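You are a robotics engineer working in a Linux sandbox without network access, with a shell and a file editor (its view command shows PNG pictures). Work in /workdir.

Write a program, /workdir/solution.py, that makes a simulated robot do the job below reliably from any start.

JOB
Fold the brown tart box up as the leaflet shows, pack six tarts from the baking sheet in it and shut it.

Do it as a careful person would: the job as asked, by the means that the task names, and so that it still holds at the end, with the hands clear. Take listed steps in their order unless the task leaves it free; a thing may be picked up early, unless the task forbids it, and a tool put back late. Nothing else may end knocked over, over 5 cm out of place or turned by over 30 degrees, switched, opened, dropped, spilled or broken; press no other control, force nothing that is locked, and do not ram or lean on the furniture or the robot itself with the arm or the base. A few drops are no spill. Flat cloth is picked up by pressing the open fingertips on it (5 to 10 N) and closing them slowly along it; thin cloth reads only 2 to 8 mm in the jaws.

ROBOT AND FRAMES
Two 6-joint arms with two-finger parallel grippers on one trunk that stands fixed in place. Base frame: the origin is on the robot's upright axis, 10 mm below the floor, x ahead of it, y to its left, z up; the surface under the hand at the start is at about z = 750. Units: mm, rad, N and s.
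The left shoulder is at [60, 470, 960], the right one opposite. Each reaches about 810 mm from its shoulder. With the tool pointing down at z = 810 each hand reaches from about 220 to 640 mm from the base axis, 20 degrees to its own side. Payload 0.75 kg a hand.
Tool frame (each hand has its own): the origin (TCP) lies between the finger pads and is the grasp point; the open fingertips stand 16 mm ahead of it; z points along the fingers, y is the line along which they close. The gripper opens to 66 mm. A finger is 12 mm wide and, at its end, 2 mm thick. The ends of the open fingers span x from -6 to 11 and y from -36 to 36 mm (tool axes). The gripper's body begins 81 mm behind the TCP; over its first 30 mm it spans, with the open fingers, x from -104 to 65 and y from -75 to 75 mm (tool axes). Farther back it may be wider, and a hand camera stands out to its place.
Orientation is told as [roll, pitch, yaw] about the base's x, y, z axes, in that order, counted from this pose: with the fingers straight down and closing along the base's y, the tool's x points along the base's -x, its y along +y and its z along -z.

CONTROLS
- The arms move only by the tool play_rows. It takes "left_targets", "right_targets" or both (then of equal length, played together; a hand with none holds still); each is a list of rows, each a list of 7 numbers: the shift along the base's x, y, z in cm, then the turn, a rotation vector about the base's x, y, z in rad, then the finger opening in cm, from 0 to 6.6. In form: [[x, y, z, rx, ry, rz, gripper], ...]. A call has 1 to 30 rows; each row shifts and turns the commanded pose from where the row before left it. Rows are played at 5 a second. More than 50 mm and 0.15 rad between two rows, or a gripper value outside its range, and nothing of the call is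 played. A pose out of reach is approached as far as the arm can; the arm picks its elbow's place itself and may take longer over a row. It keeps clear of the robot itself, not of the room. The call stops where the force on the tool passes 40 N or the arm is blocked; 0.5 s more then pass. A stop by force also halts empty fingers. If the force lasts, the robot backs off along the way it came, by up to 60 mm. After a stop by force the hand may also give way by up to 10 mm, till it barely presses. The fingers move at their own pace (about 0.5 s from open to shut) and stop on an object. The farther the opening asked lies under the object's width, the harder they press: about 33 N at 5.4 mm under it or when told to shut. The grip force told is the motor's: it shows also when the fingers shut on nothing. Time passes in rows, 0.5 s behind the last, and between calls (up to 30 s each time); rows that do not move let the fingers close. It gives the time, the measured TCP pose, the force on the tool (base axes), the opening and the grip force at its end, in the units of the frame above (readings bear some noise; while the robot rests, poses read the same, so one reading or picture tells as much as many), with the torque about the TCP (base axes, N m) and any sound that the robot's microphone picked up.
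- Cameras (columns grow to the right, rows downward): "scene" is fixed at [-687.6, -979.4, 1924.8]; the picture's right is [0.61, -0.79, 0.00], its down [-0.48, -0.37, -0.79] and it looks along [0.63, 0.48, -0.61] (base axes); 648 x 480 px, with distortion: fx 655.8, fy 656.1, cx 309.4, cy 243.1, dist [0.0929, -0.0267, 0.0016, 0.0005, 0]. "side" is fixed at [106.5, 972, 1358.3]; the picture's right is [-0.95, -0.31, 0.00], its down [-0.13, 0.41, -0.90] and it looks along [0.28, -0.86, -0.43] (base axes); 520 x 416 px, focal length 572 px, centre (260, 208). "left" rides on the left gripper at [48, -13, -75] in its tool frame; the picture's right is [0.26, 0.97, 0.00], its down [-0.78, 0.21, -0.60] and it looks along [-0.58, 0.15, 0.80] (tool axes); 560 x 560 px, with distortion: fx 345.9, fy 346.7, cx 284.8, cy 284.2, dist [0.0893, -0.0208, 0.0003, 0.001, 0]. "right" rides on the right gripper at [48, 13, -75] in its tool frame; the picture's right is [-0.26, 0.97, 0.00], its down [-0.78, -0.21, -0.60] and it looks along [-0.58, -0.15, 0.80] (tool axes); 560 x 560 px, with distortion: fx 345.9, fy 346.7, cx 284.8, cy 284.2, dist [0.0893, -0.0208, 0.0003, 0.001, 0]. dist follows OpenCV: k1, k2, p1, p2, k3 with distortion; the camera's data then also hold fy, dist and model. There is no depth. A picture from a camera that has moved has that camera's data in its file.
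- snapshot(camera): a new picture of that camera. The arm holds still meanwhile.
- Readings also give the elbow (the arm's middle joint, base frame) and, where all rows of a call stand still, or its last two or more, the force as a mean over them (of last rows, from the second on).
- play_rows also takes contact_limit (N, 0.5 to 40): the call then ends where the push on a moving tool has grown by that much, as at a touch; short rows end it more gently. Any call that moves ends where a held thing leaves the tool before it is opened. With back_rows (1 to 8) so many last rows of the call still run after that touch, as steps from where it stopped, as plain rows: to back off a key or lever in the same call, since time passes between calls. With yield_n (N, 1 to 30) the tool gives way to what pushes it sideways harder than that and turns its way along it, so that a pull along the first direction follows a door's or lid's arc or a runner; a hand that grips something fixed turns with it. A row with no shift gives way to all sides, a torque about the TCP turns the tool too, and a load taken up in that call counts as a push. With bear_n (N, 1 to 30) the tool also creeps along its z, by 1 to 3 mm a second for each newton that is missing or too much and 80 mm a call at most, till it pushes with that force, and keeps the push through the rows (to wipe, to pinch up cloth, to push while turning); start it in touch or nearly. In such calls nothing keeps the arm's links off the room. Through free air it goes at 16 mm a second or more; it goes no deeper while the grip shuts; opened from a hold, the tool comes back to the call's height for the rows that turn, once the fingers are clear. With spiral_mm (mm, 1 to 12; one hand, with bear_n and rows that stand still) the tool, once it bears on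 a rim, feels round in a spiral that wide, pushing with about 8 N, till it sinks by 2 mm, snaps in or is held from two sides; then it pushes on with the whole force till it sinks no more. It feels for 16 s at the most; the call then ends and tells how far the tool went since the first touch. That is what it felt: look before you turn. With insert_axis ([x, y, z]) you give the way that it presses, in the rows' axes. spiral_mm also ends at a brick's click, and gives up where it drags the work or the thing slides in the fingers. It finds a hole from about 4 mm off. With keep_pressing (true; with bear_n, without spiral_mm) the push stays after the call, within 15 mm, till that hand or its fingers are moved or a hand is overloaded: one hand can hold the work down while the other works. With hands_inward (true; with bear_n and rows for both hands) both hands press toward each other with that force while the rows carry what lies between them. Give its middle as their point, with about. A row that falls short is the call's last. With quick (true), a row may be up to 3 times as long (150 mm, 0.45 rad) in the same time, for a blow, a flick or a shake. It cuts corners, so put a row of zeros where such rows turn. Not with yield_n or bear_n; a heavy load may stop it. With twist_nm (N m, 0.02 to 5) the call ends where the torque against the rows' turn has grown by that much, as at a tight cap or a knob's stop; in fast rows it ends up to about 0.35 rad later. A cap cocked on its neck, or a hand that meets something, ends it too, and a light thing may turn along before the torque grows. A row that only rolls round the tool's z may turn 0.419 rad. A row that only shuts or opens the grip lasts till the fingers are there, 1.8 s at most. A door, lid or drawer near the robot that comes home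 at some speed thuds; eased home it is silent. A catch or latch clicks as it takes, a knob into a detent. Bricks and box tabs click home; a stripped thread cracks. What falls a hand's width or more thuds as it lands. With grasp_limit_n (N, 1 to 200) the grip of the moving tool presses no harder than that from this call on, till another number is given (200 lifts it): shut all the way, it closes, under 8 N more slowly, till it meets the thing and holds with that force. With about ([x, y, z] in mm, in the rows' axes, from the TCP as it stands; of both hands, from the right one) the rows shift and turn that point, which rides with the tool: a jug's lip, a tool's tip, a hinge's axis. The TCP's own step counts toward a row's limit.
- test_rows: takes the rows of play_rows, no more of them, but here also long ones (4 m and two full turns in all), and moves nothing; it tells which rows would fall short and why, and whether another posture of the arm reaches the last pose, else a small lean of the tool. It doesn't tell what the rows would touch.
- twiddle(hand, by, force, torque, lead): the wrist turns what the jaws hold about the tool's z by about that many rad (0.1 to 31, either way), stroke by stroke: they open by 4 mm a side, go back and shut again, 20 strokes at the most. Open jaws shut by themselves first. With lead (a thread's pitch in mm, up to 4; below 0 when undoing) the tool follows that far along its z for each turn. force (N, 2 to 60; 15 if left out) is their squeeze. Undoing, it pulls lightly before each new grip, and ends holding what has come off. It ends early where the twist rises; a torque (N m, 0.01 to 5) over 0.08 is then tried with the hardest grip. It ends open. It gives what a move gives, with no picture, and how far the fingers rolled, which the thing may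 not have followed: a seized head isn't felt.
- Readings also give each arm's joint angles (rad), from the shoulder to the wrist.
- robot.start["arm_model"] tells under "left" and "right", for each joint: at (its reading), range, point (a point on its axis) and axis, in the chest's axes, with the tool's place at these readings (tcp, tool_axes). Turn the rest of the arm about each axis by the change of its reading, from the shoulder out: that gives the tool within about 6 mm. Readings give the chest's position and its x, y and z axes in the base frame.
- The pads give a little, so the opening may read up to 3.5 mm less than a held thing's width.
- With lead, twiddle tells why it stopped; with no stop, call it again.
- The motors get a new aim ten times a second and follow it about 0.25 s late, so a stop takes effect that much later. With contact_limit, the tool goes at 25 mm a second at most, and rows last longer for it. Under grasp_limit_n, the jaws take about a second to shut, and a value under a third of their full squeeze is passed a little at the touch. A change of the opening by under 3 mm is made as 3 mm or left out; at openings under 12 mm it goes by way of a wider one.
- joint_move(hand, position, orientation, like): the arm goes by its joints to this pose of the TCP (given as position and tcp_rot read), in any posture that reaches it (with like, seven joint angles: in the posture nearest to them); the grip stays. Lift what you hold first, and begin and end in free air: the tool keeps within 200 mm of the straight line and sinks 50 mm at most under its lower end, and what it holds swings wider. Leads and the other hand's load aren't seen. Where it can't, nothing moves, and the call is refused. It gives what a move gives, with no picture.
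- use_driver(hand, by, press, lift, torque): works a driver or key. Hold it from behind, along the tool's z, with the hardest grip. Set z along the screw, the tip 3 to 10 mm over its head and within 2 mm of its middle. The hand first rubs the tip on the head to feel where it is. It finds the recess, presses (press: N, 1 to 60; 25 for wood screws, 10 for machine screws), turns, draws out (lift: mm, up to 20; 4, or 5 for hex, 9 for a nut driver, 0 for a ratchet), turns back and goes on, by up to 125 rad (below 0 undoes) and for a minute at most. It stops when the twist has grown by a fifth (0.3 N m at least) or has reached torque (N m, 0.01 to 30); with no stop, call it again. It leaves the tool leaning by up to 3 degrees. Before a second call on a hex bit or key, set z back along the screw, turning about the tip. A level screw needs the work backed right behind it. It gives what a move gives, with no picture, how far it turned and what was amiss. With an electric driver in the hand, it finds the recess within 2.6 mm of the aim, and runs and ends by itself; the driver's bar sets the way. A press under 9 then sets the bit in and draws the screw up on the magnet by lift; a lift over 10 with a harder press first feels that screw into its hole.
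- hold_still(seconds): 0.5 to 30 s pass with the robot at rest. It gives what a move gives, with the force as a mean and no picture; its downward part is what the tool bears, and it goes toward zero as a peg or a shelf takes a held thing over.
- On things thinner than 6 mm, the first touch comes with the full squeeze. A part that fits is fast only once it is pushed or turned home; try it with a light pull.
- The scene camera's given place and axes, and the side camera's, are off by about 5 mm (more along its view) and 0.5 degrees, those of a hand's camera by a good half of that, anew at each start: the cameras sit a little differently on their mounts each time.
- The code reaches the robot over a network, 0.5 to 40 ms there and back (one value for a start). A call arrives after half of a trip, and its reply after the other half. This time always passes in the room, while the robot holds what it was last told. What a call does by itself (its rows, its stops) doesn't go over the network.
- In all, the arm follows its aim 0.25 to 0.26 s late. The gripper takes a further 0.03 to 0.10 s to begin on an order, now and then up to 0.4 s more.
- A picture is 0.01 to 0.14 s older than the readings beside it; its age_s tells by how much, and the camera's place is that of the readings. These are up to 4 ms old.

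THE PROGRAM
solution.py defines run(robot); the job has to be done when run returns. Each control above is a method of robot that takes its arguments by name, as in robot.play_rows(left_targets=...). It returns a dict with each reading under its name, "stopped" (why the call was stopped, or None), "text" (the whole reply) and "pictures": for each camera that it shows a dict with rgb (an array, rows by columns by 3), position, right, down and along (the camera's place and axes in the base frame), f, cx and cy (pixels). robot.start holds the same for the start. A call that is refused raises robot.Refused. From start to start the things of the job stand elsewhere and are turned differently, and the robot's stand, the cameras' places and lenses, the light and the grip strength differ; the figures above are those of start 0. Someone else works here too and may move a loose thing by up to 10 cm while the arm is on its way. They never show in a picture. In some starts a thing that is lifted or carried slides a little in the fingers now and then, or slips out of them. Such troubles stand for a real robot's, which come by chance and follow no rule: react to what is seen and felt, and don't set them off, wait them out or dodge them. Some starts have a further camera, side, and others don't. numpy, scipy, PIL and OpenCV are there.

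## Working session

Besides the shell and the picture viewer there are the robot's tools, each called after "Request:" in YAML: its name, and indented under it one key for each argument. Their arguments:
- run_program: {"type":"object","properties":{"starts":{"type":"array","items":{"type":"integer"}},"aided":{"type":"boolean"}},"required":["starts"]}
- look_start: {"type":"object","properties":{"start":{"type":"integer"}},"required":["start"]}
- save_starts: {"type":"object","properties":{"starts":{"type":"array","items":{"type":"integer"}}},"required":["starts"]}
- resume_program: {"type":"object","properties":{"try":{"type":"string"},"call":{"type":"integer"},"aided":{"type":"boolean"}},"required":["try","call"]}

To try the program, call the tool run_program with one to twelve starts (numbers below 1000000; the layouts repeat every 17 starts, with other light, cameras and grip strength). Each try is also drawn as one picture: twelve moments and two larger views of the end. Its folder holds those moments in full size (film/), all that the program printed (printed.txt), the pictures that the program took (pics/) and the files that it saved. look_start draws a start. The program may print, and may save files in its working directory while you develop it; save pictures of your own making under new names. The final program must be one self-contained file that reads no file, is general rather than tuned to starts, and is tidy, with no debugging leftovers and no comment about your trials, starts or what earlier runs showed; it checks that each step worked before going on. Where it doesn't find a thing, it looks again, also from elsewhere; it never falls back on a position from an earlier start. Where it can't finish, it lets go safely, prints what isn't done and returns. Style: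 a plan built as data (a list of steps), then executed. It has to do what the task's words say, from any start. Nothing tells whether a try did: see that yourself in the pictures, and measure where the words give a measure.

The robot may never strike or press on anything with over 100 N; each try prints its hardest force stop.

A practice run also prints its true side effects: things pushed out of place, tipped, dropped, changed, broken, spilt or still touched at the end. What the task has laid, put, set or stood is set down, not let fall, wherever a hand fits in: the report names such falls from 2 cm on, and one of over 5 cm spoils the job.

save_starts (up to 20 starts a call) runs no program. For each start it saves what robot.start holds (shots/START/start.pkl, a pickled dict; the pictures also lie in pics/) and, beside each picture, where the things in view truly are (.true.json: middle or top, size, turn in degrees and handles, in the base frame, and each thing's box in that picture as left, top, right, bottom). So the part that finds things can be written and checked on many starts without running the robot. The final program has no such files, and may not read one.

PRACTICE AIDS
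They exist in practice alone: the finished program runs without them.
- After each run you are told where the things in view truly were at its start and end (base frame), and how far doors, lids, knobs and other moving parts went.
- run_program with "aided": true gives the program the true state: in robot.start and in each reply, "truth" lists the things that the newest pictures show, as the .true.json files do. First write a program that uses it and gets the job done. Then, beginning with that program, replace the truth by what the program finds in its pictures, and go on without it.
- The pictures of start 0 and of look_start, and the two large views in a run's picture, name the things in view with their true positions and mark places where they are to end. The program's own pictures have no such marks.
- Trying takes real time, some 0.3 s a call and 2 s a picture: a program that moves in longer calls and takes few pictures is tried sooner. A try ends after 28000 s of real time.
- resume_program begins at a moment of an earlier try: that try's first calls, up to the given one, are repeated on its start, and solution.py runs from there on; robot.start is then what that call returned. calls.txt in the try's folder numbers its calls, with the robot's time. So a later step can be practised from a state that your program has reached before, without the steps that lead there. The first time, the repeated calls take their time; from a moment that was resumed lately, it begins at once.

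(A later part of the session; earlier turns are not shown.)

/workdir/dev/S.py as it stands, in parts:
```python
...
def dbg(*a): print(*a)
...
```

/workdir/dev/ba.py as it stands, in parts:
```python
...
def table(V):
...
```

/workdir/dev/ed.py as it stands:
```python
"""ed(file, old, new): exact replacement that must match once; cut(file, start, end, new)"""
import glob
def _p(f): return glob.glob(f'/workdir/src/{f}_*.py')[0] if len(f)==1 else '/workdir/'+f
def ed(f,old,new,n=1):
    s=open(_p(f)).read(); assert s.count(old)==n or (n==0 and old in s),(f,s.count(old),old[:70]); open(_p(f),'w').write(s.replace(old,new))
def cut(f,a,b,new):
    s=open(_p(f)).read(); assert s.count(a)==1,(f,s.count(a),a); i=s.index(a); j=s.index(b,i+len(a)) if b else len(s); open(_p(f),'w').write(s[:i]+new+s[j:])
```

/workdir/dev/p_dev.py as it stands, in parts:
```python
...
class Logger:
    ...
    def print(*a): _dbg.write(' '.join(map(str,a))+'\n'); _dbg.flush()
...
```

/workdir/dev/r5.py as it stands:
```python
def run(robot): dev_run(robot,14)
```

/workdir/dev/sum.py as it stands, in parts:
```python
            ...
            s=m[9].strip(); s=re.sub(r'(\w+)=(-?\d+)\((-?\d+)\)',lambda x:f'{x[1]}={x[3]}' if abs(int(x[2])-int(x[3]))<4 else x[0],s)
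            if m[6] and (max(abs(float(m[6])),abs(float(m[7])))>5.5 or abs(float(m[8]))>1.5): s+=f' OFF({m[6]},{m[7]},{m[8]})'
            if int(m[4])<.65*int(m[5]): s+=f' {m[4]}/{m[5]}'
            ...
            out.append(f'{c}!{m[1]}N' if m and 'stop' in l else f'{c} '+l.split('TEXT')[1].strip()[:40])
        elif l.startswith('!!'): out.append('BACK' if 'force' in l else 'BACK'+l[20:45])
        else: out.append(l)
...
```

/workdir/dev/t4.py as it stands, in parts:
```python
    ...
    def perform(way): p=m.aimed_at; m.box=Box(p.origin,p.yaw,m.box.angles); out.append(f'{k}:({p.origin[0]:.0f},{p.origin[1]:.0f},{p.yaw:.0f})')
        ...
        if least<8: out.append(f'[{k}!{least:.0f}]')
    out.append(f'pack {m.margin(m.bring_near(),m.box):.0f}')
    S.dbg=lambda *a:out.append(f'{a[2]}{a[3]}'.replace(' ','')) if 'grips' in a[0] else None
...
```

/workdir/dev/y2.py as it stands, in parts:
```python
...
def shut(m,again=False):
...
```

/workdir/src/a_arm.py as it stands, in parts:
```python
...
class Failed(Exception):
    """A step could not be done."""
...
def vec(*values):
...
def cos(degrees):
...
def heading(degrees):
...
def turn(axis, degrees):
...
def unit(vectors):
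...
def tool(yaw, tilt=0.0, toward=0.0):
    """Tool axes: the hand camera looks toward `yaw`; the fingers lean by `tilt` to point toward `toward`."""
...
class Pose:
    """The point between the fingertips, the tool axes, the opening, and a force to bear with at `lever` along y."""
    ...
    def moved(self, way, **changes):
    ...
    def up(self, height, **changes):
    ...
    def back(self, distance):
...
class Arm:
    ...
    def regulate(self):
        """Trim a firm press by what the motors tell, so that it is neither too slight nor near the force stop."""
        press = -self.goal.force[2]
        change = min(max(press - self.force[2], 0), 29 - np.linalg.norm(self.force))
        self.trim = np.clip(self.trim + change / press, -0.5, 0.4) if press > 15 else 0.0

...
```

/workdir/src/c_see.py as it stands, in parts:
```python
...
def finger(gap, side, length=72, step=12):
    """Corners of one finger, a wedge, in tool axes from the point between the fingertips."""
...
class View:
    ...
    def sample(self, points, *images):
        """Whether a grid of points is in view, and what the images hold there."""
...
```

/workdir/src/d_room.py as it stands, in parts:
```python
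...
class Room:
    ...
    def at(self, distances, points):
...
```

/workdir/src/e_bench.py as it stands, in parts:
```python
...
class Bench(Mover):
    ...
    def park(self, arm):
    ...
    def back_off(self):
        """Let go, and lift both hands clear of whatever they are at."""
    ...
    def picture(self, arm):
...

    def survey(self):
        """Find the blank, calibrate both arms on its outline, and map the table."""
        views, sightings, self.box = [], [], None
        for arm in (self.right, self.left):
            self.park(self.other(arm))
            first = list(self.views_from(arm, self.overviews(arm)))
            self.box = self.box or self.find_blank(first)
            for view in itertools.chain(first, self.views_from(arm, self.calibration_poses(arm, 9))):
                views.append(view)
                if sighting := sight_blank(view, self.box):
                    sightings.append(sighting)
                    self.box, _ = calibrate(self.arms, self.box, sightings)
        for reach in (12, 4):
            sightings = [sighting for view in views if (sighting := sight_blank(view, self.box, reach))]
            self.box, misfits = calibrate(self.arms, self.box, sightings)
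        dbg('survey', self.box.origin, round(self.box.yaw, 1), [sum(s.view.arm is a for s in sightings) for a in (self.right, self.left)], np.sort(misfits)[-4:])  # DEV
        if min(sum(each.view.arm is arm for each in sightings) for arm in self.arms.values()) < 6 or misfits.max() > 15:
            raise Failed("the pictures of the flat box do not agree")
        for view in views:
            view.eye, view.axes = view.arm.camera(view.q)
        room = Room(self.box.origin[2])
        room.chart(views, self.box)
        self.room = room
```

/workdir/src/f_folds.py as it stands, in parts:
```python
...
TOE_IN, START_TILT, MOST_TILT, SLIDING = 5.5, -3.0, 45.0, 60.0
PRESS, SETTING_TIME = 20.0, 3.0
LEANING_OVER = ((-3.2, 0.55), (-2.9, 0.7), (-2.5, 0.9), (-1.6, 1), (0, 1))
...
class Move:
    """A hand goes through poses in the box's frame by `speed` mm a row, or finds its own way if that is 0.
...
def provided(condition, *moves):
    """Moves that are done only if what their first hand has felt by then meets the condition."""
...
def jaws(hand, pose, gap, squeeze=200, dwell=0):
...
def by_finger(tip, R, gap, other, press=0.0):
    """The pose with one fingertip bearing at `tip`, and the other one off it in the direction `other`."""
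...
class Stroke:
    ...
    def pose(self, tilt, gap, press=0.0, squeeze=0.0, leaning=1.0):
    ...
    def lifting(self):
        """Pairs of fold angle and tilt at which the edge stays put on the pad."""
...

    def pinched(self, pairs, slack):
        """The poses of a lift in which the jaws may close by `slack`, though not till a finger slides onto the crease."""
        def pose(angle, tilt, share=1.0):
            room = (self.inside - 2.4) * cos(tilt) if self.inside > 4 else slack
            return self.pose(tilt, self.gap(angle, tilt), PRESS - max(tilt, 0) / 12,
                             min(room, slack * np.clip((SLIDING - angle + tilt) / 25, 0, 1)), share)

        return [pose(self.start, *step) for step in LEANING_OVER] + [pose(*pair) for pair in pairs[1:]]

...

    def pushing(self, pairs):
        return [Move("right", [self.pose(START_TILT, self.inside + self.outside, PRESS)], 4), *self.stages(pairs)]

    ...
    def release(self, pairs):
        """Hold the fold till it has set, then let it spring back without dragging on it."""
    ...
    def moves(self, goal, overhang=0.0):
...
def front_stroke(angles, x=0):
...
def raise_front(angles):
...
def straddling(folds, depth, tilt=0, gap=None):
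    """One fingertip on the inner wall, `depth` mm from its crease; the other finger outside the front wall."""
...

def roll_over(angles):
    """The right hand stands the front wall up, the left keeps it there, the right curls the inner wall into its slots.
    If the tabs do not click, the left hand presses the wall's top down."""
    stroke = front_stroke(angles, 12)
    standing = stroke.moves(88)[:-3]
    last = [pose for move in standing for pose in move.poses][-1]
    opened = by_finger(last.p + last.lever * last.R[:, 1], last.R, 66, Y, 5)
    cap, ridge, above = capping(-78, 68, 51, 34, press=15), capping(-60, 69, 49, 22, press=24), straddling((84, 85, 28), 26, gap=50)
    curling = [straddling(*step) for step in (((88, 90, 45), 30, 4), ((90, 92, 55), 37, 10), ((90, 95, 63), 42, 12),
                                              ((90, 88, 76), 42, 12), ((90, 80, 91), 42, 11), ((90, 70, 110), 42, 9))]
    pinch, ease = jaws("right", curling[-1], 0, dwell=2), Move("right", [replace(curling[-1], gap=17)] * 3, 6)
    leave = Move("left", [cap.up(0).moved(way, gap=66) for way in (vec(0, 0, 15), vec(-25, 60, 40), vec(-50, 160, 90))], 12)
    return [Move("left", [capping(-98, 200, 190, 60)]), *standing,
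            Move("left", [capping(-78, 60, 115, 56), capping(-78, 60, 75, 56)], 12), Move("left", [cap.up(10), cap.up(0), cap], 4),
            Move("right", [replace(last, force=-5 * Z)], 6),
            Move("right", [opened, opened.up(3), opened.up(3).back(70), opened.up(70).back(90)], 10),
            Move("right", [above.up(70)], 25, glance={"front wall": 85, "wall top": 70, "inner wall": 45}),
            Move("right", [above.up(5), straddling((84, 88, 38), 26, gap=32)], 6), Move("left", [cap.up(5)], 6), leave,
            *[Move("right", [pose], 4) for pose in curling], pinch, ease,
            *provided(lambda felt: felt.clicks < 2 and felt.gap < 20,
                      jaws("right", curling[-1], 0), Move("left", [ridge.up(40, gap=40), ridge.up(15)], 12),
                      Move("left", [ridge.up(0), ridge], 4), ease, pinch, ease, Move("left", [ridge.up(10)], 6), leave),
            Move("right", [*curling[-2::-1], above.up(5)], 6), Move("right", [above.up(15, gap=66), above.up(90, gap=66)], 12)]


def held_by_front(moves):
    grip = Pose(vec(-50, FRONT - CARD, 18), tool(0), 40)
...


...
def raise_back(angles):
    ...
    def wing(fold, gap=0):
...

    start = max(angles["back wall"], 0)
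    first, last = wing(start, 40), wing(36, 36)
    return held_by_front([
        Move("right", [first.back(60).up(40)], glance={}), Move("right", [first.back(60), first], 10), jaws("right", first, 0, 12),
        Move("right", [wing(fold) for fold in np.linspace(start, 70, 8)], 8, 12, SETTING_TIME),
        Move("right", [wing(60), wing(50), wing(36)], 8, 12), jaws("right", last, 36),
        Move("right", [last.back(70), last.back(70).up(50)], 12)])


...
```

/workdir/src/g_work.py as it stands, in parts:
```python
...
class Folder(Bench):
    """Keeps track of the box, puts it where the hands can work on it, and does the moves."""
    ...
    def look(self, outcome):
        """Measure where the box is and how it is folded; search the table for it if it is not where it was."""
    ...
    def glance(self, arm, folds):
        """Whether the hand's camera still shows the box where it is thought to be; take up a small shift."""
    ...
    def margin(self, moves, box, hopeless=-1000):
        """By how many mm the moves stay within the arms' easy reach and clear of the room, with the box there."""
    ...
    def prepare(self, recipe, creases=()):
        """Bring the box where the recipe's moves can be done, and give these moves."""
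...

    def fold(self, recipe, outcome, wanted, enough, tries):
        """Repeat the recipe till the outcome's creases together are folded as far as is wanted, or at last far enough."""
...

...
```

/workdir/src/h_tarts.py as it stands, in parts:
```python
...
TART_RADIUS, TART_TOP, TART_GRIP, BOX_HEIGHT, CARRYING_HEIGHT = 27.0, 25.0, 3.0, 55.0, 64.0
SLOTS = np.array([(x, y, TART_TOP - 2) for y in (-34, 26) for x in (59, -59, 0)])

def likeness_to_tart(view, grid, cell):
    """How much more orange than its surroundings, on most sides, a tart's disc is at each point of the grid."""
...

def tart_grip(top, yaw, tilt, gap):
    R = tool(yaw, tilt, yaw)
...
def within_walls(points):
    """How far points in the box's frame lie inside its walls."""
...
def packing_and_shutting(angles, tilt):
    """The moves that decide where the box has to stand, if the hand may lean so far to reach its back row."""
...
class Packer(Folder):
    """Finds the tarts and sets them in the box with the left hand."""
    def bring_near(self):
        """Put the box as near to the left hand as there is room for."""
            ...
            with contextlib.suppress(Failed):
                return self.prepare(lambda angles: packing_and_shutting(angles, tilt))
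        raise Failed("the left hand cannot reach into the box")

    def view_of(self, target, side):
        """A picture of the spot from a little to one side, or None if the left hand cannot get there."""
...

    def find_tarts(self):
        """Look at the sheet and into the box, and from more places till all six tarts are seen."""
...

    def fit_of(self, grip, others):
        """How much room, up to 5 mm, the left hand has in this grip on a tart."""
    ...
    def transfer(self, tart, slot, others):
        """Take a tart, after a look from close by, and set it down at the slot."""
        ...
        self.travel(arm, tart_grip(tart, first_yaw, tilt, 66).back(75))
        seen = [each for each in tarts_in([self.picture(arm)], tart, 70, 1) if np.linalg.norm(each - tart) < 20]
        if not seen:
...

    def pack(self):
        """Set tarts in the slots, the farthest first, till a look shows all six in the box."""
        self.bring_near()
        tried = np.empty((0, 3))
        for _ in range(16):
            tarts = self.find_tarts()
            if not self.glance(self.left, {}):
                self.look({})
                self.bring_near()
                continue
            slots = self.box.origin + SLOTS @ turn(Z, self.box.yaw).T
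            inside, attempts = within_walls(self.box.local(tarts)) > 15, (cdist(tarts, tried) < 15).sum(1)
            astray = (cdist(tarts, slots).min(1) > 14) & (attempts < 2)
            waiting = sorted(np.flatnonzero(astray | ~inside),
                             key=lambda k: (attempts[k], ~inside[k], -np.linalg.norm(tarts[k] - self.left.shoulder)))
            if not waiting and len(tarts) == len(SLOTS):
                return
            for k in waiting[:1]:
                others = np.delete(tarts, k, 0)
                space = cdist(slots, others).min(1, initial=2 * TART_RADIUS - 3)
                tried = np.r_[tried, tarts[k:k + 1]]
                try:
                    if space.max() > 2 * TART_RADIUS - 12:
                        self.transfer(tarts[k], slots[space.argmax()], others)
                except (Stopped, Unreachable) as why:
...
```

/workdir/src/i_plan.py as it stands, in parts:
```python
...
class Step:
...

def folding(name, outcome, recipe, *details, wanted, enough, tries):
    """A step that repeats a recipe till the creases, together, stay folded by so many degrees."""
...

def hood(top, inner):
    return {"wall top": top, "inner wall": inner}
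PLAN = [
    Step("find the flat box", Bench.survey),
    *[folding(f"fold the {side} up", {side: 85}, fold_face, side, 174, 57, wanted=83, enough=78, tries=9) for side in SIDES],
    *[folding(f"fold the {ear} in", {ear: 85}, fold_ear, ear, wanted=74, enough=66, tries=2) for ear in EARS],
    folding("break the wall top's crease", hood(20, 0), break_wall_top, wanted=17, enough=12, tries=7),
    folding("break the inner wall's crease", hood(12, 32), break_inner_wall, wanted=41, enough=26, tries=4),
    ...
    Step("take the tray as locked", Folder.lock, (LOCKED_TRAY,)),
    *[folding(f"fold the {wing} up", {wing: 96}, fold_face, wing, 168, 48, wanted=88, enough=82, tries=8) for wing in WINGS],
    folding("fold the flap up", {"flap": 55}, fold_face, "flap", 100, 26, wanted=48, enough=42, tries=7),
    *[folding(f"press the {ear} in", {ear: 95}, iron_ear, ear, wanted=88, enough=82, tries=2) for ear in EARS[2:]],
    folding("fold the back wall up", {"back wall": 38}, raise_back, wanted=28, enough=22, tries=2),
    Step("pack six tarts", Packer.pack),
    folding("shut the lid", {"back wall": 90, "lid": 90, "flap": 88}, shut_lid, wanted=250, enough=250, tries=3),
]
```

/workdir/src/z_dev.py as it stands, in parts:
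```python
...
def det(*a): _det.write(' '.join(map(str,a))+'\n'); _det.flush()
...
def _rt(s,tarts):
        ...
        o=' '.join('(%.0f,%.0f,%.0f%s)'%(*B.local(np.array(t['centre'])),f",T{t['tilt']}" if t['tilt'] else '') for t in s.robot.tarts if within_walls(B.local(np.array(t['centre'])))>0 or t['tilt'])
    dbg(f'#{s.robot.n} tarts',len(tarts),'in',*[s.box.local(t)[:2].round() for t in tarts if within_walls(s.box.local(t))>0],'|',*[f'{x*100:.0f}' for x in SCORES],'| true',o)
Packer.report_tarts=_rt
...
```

```bash
cd /workdir/dev && sed -n '/def fit_of/,/for tilt in range/p' ../src/h_tarts.py | tail -9; python3 - <<'E'
from ed import *
ed('a','29 - np.linalg.norm(self.force))','max(29, press + 6) - np.linalg.norm(self.force))')
cut('f','    def pinched(self','    def pushing(self','''    def pinched(self, angle, tilt, slack, leaning=1.0):
        """A pose of a lift; the jaws may close by `slack`, though not till a finger slides onto the crease."""
        room = (self.inside - 2.4) * cos(tilt) if self.inside > 4 else slack
        press = np.interp(tilt, (14, 28, MOST_TILT), (FIRM_PRESS if self.start < 12 else PRESS, PRESS - 2, PRESS - 4))
        return self.pose(tilt, self.gap(angle, tilt), press, min(room, slack * np.clip((SLIDING - angle + tilt) / 25, 0, 1)), leaning)

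    def pinching(self, pairs):
        """A face that lies low is pinched edgewise, lightly, so that it comes up with the leaning hand."""
        slack, squeeze = (9, 9) if self.start < 12 else (6, 7)
        self.inside, self.crease = self.inside - 2, self.crease - heading(self.outward)
        gap = self.gap(self.start, START_TILT)
        leaning = [self.pinched(self.start, tilt, slack, share) for tilt, share in LEANING_OVER]
        return [Move("right", [self.pose(START_TILT, gap, 6, leaning=0)] * 2 + [self.pose(START_TILT, gap, PRESS, leaning=0.3)], 4, 9),
                Move("right", leaning + [self.pinched(*pair, slack) for pair in pairs[1:]], 15, squeeze)]

    def picking(self):
        """A flat face is first nudged along the table by the outer finger, which so comes to lie against its edge.
        The jaws then close bit by bit while the hand's weight shifts to the inner finger."""
        self.inside = min(self.most_inside, 65.5 - self.length)
        gap, out = self.inside + self.length, heading(self.outward)
        edge = by_finger(self.crease + self.length * out + 0.5 * Z, tool((self.outward + 90) % 180, -6, self.outward), gap, -out)
        before, after = edge.moved(11 * out), edge.moved(-6 * out)
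        self.crease = self.crease - 5.5 * out
        pairs = self.lifting()
        shifting = [self.pinched(self.start, tilt, slack, share)
                    for tilt, slack, share in ((-4.6, 0, 0.3), (-4.4, 3.1, 0.4), (-3.5, 6.2, 0.6), (-2.6, 9.3, 0.8), (-1.7, 12.4, 1))]
        return [Move("right", [before.up(75)], glance={}), Move("right", [before.up(6)], 10), Move("right", [before, after], 2),
                *[Move("right", [after.up(height)], 1, when=lambda felt: felt.miss @ out > 4.5) for height in (1.5, 3)],
                Move("right", shifting[:1], 4, 13), Move("right", [pose for pose in shifting[1:] for _ in range(3)], 15, 13),
                Move("right", [self.pinched(*pair, 12.4) for pair in [(self.start, 0), *pairs[1:]]], 15, 13), *self.release(pairs)]

''')
ed('f','PRESS, SETTING_TIME = 20.0, 3.0','PRESS, FIRM_PRESS, SETTING_TIME = 20.0, 27.0, 3.0')
cut('f','def roll_over(','def held_by_front(','''def on_wall_top(x, press):
    return Pose(vec(x, 71, 54), tool(20, 54, -70), 0, -press * Z)


def roll_over(angles):
    """The right hand stands the front wall up, the left keeps it there, the right curls the inner wall into its slots.
    If the tabs do not click, the left hand presses the wall's top down."""
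    if angles["front wall"] < 26:
        return raise_front(angles)
    standing = front_stroke(angles, 12).moves(88)[:-3]
    last = [pose for move in standing for pose in move.poses][-1]
    opened = by_finger(last.p + last.lever * last.R[:, 1], last.R, 66, Y, 5)
    hold, press, above = on_wall_top(-72, 14), on_wall_top(-55, 24), straddling((84, 85, 28), 26, gap=50)
    curling = [straddling(*step) for step in (((88, 90, 45), 30, 4), ((90, 92, 55), 37, 10), ((90, 95, 63), 42, 12),
                                              ((90, 88, 76), 42, 12), ((90, 80, 91), 42, 11), ((90, 70, 110), 42, 9))]
    nip, ease = jaws("right", curling[-1], 0, 8), Move("right", [replace(curling[-1], gap=17)] * 3, 6)
    leave = Move("left", [hold.up(20), hold.up(45).moved(50 * Y), hold.up(90).moved(vec(-50, 150, 0))], 10)
    return [Move("left", [hold.up(140).moved(vec(-25, 130, 0))]), *standing,
            Move("left", [hold.up(60), hold.up(25)], 12), Move("left", [hold.up(3), hold], 4),
            Move("right", [replace(last, force=-5 * Z)], 6),
            Move("right", [opened, opened.up(3), opened.up(3).back(70), opened.up(70).back(90)], 10),
            Move("right", [above.up(70)], 25, glance={"front wall": 85, "wall top": 70, "inner wall": 40}),
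            Move("right", [above.up(5), straddling((84, 88, 38), 26, gap=32)], 6), leave,
            *[Move("right", [pose], 4) for pose in curling], jaws("right", curling[-1], 0, dwell=2), ease,
            *provided(lambda felt: felt.clicks < 2 and felt.gap < 20,
                      nip, Move("left", [press.up(40), press.up(18)], 12), Move("left", [press.up(3), press], 4, dwell=1),
                      ease, nip, ease, Move("left", [press.up(10)], 6), leave),
            Move("right", [*curling[-2::-1], above.up(5)], 6), Move("right", [above.up(15, gap=66), above.up(90, gap=66)], 12)]


''')
ed('f','np.linspace(start, 70, 8)','np.linspace(start, 76, 8)')
ed('f','wing(start, 40), wing(36, 36)','wing(start, 40), wing(30, 36)')
ed('f','[wing(60), wing(50), wing(36)]','[wing(60), wing(45), wing(30)]')
cut('g','    def fold(self',None,'''    def fold(self, recipe, outcome, counted, wanted, enough, tries):
        """Repeat the recipe till the counted creases together are folded as far as is wanted, or at last far enough."""
        def folded():
            return sum(self.box.angles[name] for name in counted)

        for attempt in range(tries + 3):
            if folded() >= (wanted if attempt < tries else enough):
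                return
            self.perform(self.prepare(recipe, outcome))
            self.look(outcome)
        if folded() < enough:
            raise Failed("the fold does not hold")
''')
cut('i','def folding(','def hood(','''def folding(name, outcome, recipe, *details, wanted, enough, tries, counted=None):
    """A step that repeats a recipe till the creases, together, stay folded by so many degrees."""
    return Step(name, Folder.fold, (lambda angles: recipe(angles, *details), outcome, counted or outcome, wanted, enough, tries))


''')
ed('i','enough=78, tries=9','enough=78, tries=14')
ed('i','enough=82, tries=8','enough=82, tries=10')
ed('i','{"back wall": 38}, raise_back, wanted=28, enough=22','{"back wall": 32}, raise_back, wanted=18, enough=14')
ed('i','shut_lid, wanted=250, enough=250, tries=3)','shut_lid, wanted=174, enough=174, tries=3,\n            counted=("back wall", "lid"))')
ed('e','''    def survey(self):
        """Find the blank, calibrate both arms on its outline, and map the table."""
''','''    def survey(self):
        """Look round, and once more if the pictures do not agree, as when a thing has been moved meanwhile."""
        with contextlib.suppress(Failed):
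            return self.look_round()
        self.look_round()

    def look_round(self):
        """Find the blank, calibrate both arms on its outline, and map the table."""
''')
cut('h','def likeness_to_tart(','def tart_grip(','''def likeness_to_tart(view, grid, cell, in_box):
    """How clearly, on most sides, the picture shows a tart round each point of the grid: in the box by its bright rim,
    elsewhere by being more orange than its surroundings."""
    red, green, blue = cv2.split(view.rgb)
    ridges = cv2.dilate(cv2.morphologyEx(np.log(green + 20), cv2.MORPH_TOPHAT, np.ones((7, 7))), np.ones((3, 3)))
    seen, orange, ridges = view.sample(grid, (red - blue) / (red + blue + 60), ridges)
    seen = cv2.erode(np.float32(seen & (unit(view.eye - grid)[..., 2] > 0.6)), np.ones((5, 5)))
    orange = cv2.GaussianBlur(orange, (0, 0), 1.2 / cell)

    def rings(image, *radii):
        return np.array([[cv2.warpAffine(image, np.c_[np.eye(2), -radius / cell * heading(way)[:2]], image.shape[::-1])
                          for way in np.arange(0, 360, 22.5)] for radius in radii])

    sides = np.where(in_box, 0.6 * (rings(ridges, 22.5, 25).max(0) - rings(ridges, 12, 15).mean(0)),
                     rings(orange, 18.5, 21.5).max(0) - rings(orange, 27, 31).min(0))
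    in_view = rings(seen, 18, 31).min(0) > 0.99
    return np.where(in_view.sum(0) >= 13, np.sort(np.where(in_view, sides, 1), 0)[1:7].mean(0), np.nan)


def tarts_in(views, box, centre, span, cell=2.0):
    """The middles of the tarts' tops that the pictures show round the centre, the clearest first."""
    steps = np.arange(-span, span + 1, cell)
    grid = vec(*centre[:2], box.origin[2] + TART_TOP) + np.stack(np.meshgrid(steps, steps, 0, indexing="ij"), -1)[:, :, 0]
    local = box.local(grid)
    in_box, on_card = within_walls(local) > 16, (np.abs(local + 110 * Y) < (125, 215, 100)).all(-1)
    maps = np.reshape([likeness_to_tart(view, grid, cell, in_box) for view in views], (-1, *in_box.shape))
    likeness, tarts = np.nansum(maps, 0) / np.maximum(np.isfinite(maps).sum(0), 1) * (in_box | ~on_card), []
    SCORES.clear()  # DEV
    while likeness.max() > 0.065:
        peak = grid[np.unravel_index(likeness.argmax(), likeness.shape)]
        near = np.linalg.norm(grid - peak, axis=-1) < 40
        tarts.append(np.average(grid[near], 0, np.maximum(likeness[near] - 0.7 * likeness.max(), 0)))
        SCORES.append(likeness.max())  # DEV
        likeness[near] = 0
    return np.reshape(tarts, (-1, 3))
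SCORES = []  # DEV


''')
cut('h','    def find_tarts(self','    def fit_of(self','''    def packed_tarts(self, set_down):
        """The tarts in the box; one that was set down there and is not made out is taken to be at its slot."""
        views = list(filter(None, [self.view_of(self.box.origin, side) for side in (-1, 1)]))
        if not self.glance(self.left, {}):
            self.look({})
            self.bring_near()
            views = list(filter(None, [self.view_of(self.box.origin, side) for side in (-1, 1)]))
        tarts = tarts_in(views, self.box, self.box.origin, 150)
        tarts = tarts[within_walls(self.box.local(tarts)) > 0]
        self.report_tarts(tarts)  # DEV
        slots = self.slots()[sorted(set_down)]
        unseen = slots[cdist(slots, tarts).min(1, initial=1000) > 35]
        return np.r_[tarts, unseen[:max(len(set_down) - len(tarts), 0)]]

    def loose_tarts(self, tried):
        """The tarts outside the box: look at the sheet, and farther round till one is seen that has not been tried."""
        sheet = self.room.grid[self.room.from_sheet < 0].mean(0)
        between, views = (sheet + self.box.origin) / 2, []
        for targets in ([sheet] * 2, [sheet + 110 * heading(way) for way in (-90, 0, 90, 180)],
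                        [between + 170 * heading(way) for way in (0, 180)]):
            views += filter(None, map(self.view_of, targets, itertools.cycle((-1, 1))))
            tarts = tarts_in(views, self.box, between, 400)
            tarts = tarts[np.minimum(self.room.at(self.room.from_edge, tarts), self.room.at(self.room.from_leaflet, tarts)) > 12]
            dbg('  loose', len(tarts), *[f'{x*100:.0f}' for x in SCORES])  # DEV
            if (cdist(tarts, tried) > 15).all(1).any():
                break
        return tarts

    def slots(self):
        return self.box.origin + SLOTS @ turn(Z, self.box.yaw).T

''')
ed('h','''                return self.prepare(lambda angles: packing_and_shutting(angles, tilt))
''','''                self.prepare(lambda angles: packing_and_shutting(angles, tilt))
                return self.park(self.right)
''')
ed('h','tarts_in([self.picture(arm)], tart, 70, 1)','tarts_in([self.picture(arm)], self.box, tart, 70, 1)')
cut('h','    def pack(self',None,'''    def pack(self):
        """Set tarts in the free slots, those that lie astray in the box first, till all six are in their places."""
        self.bring_near()
        set_down, tried = set(), np.empty((0, 3))
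        for _ in range(18):
            tarts = self.packed_tarts(set_down)
            waiting = np.flatnonzero((cdist(tarts, self.slots()).min(1) > 16) & (cdist(tarts, tried) > 10).all(1))
            if not len(waiting):
                if len(tarts) >= len(SLOTS):
                    return
                loose = self.loose_tarts(tried)
                waiting, tarts = np.argsort((cdist(loose, tried) < 15).sum(1), kind="stable"), np.r_[loose, tarts]
            for number in waiting[:1]:
                others, tried = np.delete(tarts, number, 0), np.r_[tried, tarts[[number]]]
                space = cdist(self.slots(), others).min(1, initial=2 * TART_RADIUS - 6)
                try:
                    if space.max() > 2 * TART_RADIUS - 14:
                        self.transfer(tarts[number], self.slots()[space.argmax()], others)
                        set_down.add(space.argmax())
                except (Stopped, Unreachable) as why:
                    dbg('  !! tart:', repr(why))  # DEV
                    self.back_off()
        raise Failed("not all six tarts are seen in the box")
''')
open('../src/i_plan.py','a').write('''

def run(robot):
    worker = Packer(robot)
    troubles = (Failed, Stopped, Unreachable, robot.Refused)
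    for number, step in enumerate(PLAN):
        try:
            step.action(worker, *step.details)
        except troubles as why:
            print(f"Could not {step.name}: {why}. Not done:", "; ".join(each.name for each in PLAN[number:]))
            break
    else:
        print("The box is folded up, holds six tarts and is shut.")
    with contextlib.suppress(*troubles):
        worker.back_off()
''')
ed('z',"dbg(f'#{s.robot.n} tarts',len(tarts),'in',*[s.box.local(t)[:2].round() for t in tarts if within_walls(s.box.local(t))>0],'|',*[f'{x*100:.0f}' for x in SCORES],'| true',o)",
 "dbg(f'#{s.robot.n} tarts',len(tarts)); det('   in',*[s.box.local(t)[:2].round() for t in tarts],'|',*[f'{x*100:.0f}' for x in SCORES],'| true',o)")
ed('dev/t4.py',"out.append(f'pack {m.margin(m.bring_near(),m.box):.0f}')","m.park=lambda a:None; m.bring_near()")
ed('dev/sum.py',"        elif l.startswith('!!'):","""        elif m:=re.match(r'#\\d+ tarts (\\d+)',l): out.append('T'+m[1])
        elif l.startswith(('grips','held','set [','loose')): continue
        elif l.startswith('!! tart'): out.append('TART:'+l[18:50])
        elif l.startswith('!!'):""")
ed('dev/sum.py',"            if m[6] and (max","            if k>14: s=re.sub(r' ?c[23]=\\S+','',s).strip()\n            if m[6] and (max")
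ed('dev/sum.py',">5.5 or",">7.5 or")
E
timeout 560 python3 t4.py 066_start8 066_start3
```

```text
        walls = within_walls(local) if within_walls(self.box.local(grip.p)) > 0 else -10 - within_walls(local)
        beside = cdist(points[:, :2], others[:, :2]).min(1, initial=1000) - TART_RADIUS
        return min(5, *[self.left.ease(q) / 4 for q in postures], self.clearance(self.left, postures[0], grip.gap, 0),
                   np.maximum(walls, local[:, 2] - BOX_HEIGHT).min() + 5, np.maximum(beside, local[:, 2] - TART_TOP).min())

    def grips(self, tart, slot, others):
        """The hand's yaw at the tart and at the slot, and the tilt that it keeps on the way."""
        options = []
        for tilt in range(-6, 43, 3):
start8 18:(352,-132,0) 21:(352,-120,-4) 21:(340,-102,-6) 0[-80,-60,42] 2[-50,-110,27] 1[-50,-40,30] 1[-50,-80,21] 4[-50,-50,0] 1[-50,-50,9] 43 s
start3 16:(380,-420,10) 18:(368,-120,0) 21:(352,-30,0) 3[-50,-50,18] 3[-50,-130,9] 3[-50,-40,15] 3[-50,-50,6] 4[-50,-50,-6] 3[-50,-40,0] 19 s
```

```bash
cd /workdir && ls && wc -l src/*.py && cat dev/mk.sh && cat dev/r2.py && cat src/z_dev.py
```

```text
dev
lst.py
pics
runs
shots
solution.py
src
start0
  302 src/a_arm.py
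  121 src/b_box.py
  260 src/c_see.py
   68 src/d_room.py
  172 src/e_bench.py
  389 src/f_folds.py
  182 src/g_work.py
  207 src/h_tarts.py
   55 src/i_plan.py
   83 src/z_dev.py
 1839 total
cd /workdir; cat src/[a-z]_*.py $(for f in "$@"; do echo dev/$f; done) > solution.py
def run(robot): dev_run(robot)


# ---------------------------------------------------------------- DEV ONLY
import os, pickle, time, traceback, builtins
np.set_printoptions(precision=1, suppress=True, linewidth=200)
def short(n):
    if not n.startswith('brown'): return n
    return n[15:].replace('left','far').replace('right','near').replace('lid ','') or 'floor'
def abbr(k): return {'front wall':'c1','wall top':'c2','inner wall':'c3','back wall':'c4'}.get(k) or (''.join(w[0] for w in k.split()).upper() if ' ' in k else k)
class Logger:
    def __init__(s,robot):
        s._r=robot; s.start=robot.start; s.Refused=robot.Refused; s._f=open('log.pkl','wb'); s.n=0; s.truth={}; s.old={}; s._put('start',{},robot.start)
    def _put(s,name,kw,o):
        for t in o.get('truth',[]): s.truth[short(t['name'])]=t
        s.tarts=[t for t in o.get('truth',[]) if t['name']=='tart']
        for l in o['text'].split('\n') if name not in ('start','snapshot') else []:
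            if l and not l.startswith(('left_','right_','clock','chest','right joints','left joints','stops so')): dbg(f'#{s.n} TEXT',l[:130])
        e={k:v for k,v in o.items() if k not in('pictures','text')}
        e['pictures']={c:{**p,'rgb':cv2.imencode('.jpg',p['rgb'],[1,97,cv2.IMWRITE_JPEG_SAMPLING_FACTOR,cv2.IMWRITE_JPEG_SAMPLING_FACTOR_444])[1]} for c,p in o.get('pictures',{}).items()}
        pickle.dump((name,kw,e),s._f); s._f.flush()
    def __getattr__(s,name):
        def f(**kw):
            s.n+=1
            o=getattr(s._r,name)(**kw); s._put(name,kw,o); return o
        return f
    def state(s):
        if 'floor' not in s.truth: return ''
        b=s.truth['floor']; now={k:round(t['now']) for k,t in s.truth.items() if 'now' in t}; now['box']=(*map(int,b['centre'][:2]),round((b['yaw'])%360-180))+((b['tilt'],) if b['tilt'] else ()); old=s.old; s.old=now
        return ' '.join(f"{abbr(k)}={v}".replace(' ','') for k,v in now.items() if old.get(k,0)!=v)
_dbg=open('dbg.txt','w')
def dbg(*a): _dbg.write(' '.join(map(str,a))+'\n'); _dbg.flush()
def true_box(T,z):
    b=T['floor']; box=Box(vec(*b['centre'][:2],z),b['yaw']%360-180)
    for k in PANELS: box.angles[k]=T.get(k,{}).get('now',0.0)
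    return box
_det=open('det.txt','w')
_dbg0=dbg
def det(*a): _det.write(' '.join(map(str,a))+'\n'); _det.flush()
def dbg(*a): _dbg0(*a); det(*a)
def _off(s,box):
    if 'floor' not in s.robot.truth: return ''
    B=true_box(s.robot.truth,box.origin[2]); return f"off {B.local(box.origin)[:2].round()} {box.yaw-B.yaw:.0f}"
def _report(s,box,views,creases):
    T=s.robot.truth; tr=lambda k:T.get(k,{}).get('now',0.0); s.robot.state()
    dbg(f'#{s.robot.n} look',box.origin[:2].round(),round(box.yaw),'%.0f/%.0f'%agreement(box,views),s.off(box),*[f"{abbr(k)}={box.angles[k]:.0f}"+(f"({tr(k):.0f})" if T else '') for k in CREASES if k in creases or T and abs(box.angles[k]-tr(k))>6])
def _show(s,a,move):
    n=s.number; t=a.tips(); R=turn(Z,s.box.yaw)
    if move.poses: det(f"   #{s.robot.n} {a.name[0]}{n}",s.box.local(t.p).round(),'e',((t.p-a.goal.p)@R).round(),'F',(a.force@R).round(),f'g {a.gap:.0f}/{a.goal.gap:.0f} {a.grip:.0f}',s.robot.state())
Folder.off,Folder.report,Folder.show=_off,_report,_show
def save_state(m,k):
    pickle.dump(dict(n=m.robot.n,k=k,next=PLAN[min(k,len(PLAN)-1)].name,box=(m.box.origin,m.box.yaw,m.box.angles),room={a:np.float16(b) if a[:4]=='from' else b for a,b in vars(m.room).items() if a!='grid'},
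      arms={h:(a.errors,a.lag,a.lag_covariance) for h,a in m.arms.items()},truth=m.robot.truth),open(f'state{k}.pkl','wb'))
def load_state(m,S):
    m.box=Box(*S['box']); m.room=Room(S['room']['level']); vars(m.room).update({a:np.float32(b) if a[:4]=='from' else b for a,b in S['room'].items()})
    for h,a in m.arms.items(): a.errors[:],a.lag,a.lag_covariance=S['arms'][h]
def dev_run(robot,last=99):
    import glob
    first=0; L=Logger(robot); S=None
    if robot.start['clock']>1:
        key=np.r_[robot.start['left_position'],robot.start['right_position'],robot.start['clock']]
        d,f=min((np.abs(np.load(f)-key)@[1,1,1,1,1,1,.01],f) for f in glob.glob('/workdir/runs/*/key*.npy'))
        S=pickle.load(open(f.replace('key','state').replace('npy','pkl'),'rb')); first=S['k']; L.n=S['n']; L.truth={**S['truth'],**L.truth}; dbg('resumed',f[14:],round(d,1)); pickle.dump(S,open('first.pkl','wb')); pickle.dump(S,open('state1.pkl','wb'))
    m=WORKER(L); t0=time.time(); c0=time.process_time()
    if S:
        load_state(m,S)
        if 'next' in S: first=[s.name for s in PLAN].index(S['next'])
        elif first>14: first+=1
        if first>15: m.lock(LOCKED_TRAY)
        if first>22: m.empty=False
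    for k,step in list(enumerate(PLAN))[first:last+1]:
        dbg(f'-- {k} {step.name} #{L.n} t={m.reply["clock"]:.0f}')
        try: step.action(m,*step.details)
        except Failed as e: dbg('FAILED',e); break
        save_state(m,k+1); np.save(f'key{k+1}.npy',np.r_[m.reply['left_position'],m.reply['right_position'],m.reply['clock']])
    dbg(f'end #{L.n} t={m.reply["clock"]:.0f} real {time.time()-t0:.0f} cpu {time.process_time()-c0:.0f}')
def _rt(s,tarts):
    o=''
    if s.robot.tarts:
        B=true_box(s.robot.truth,s.robot.truth['floor']['foot_top_z'][0])
        o=' '.join('(%.0f,%.0f,%.0f%s)'%(*B.local(np.array(t['centre'])),f",T{t['tilt']}" if t['tilt'] else '') for t in s.robot.tarts if within_walls(B.local(np.array(t['centre'])))>0 or t['tilt'])
    dbg(f'#{s.robot.n} tarts',len(tarts)); det('   in',*[s.box.local(t)[:2].round() for t in tarts],'|',*[f'{x*100:.0f}' for x in SCORES],'| true',o)
Packer.report_tarts=_rt
WORKER=Packer
```

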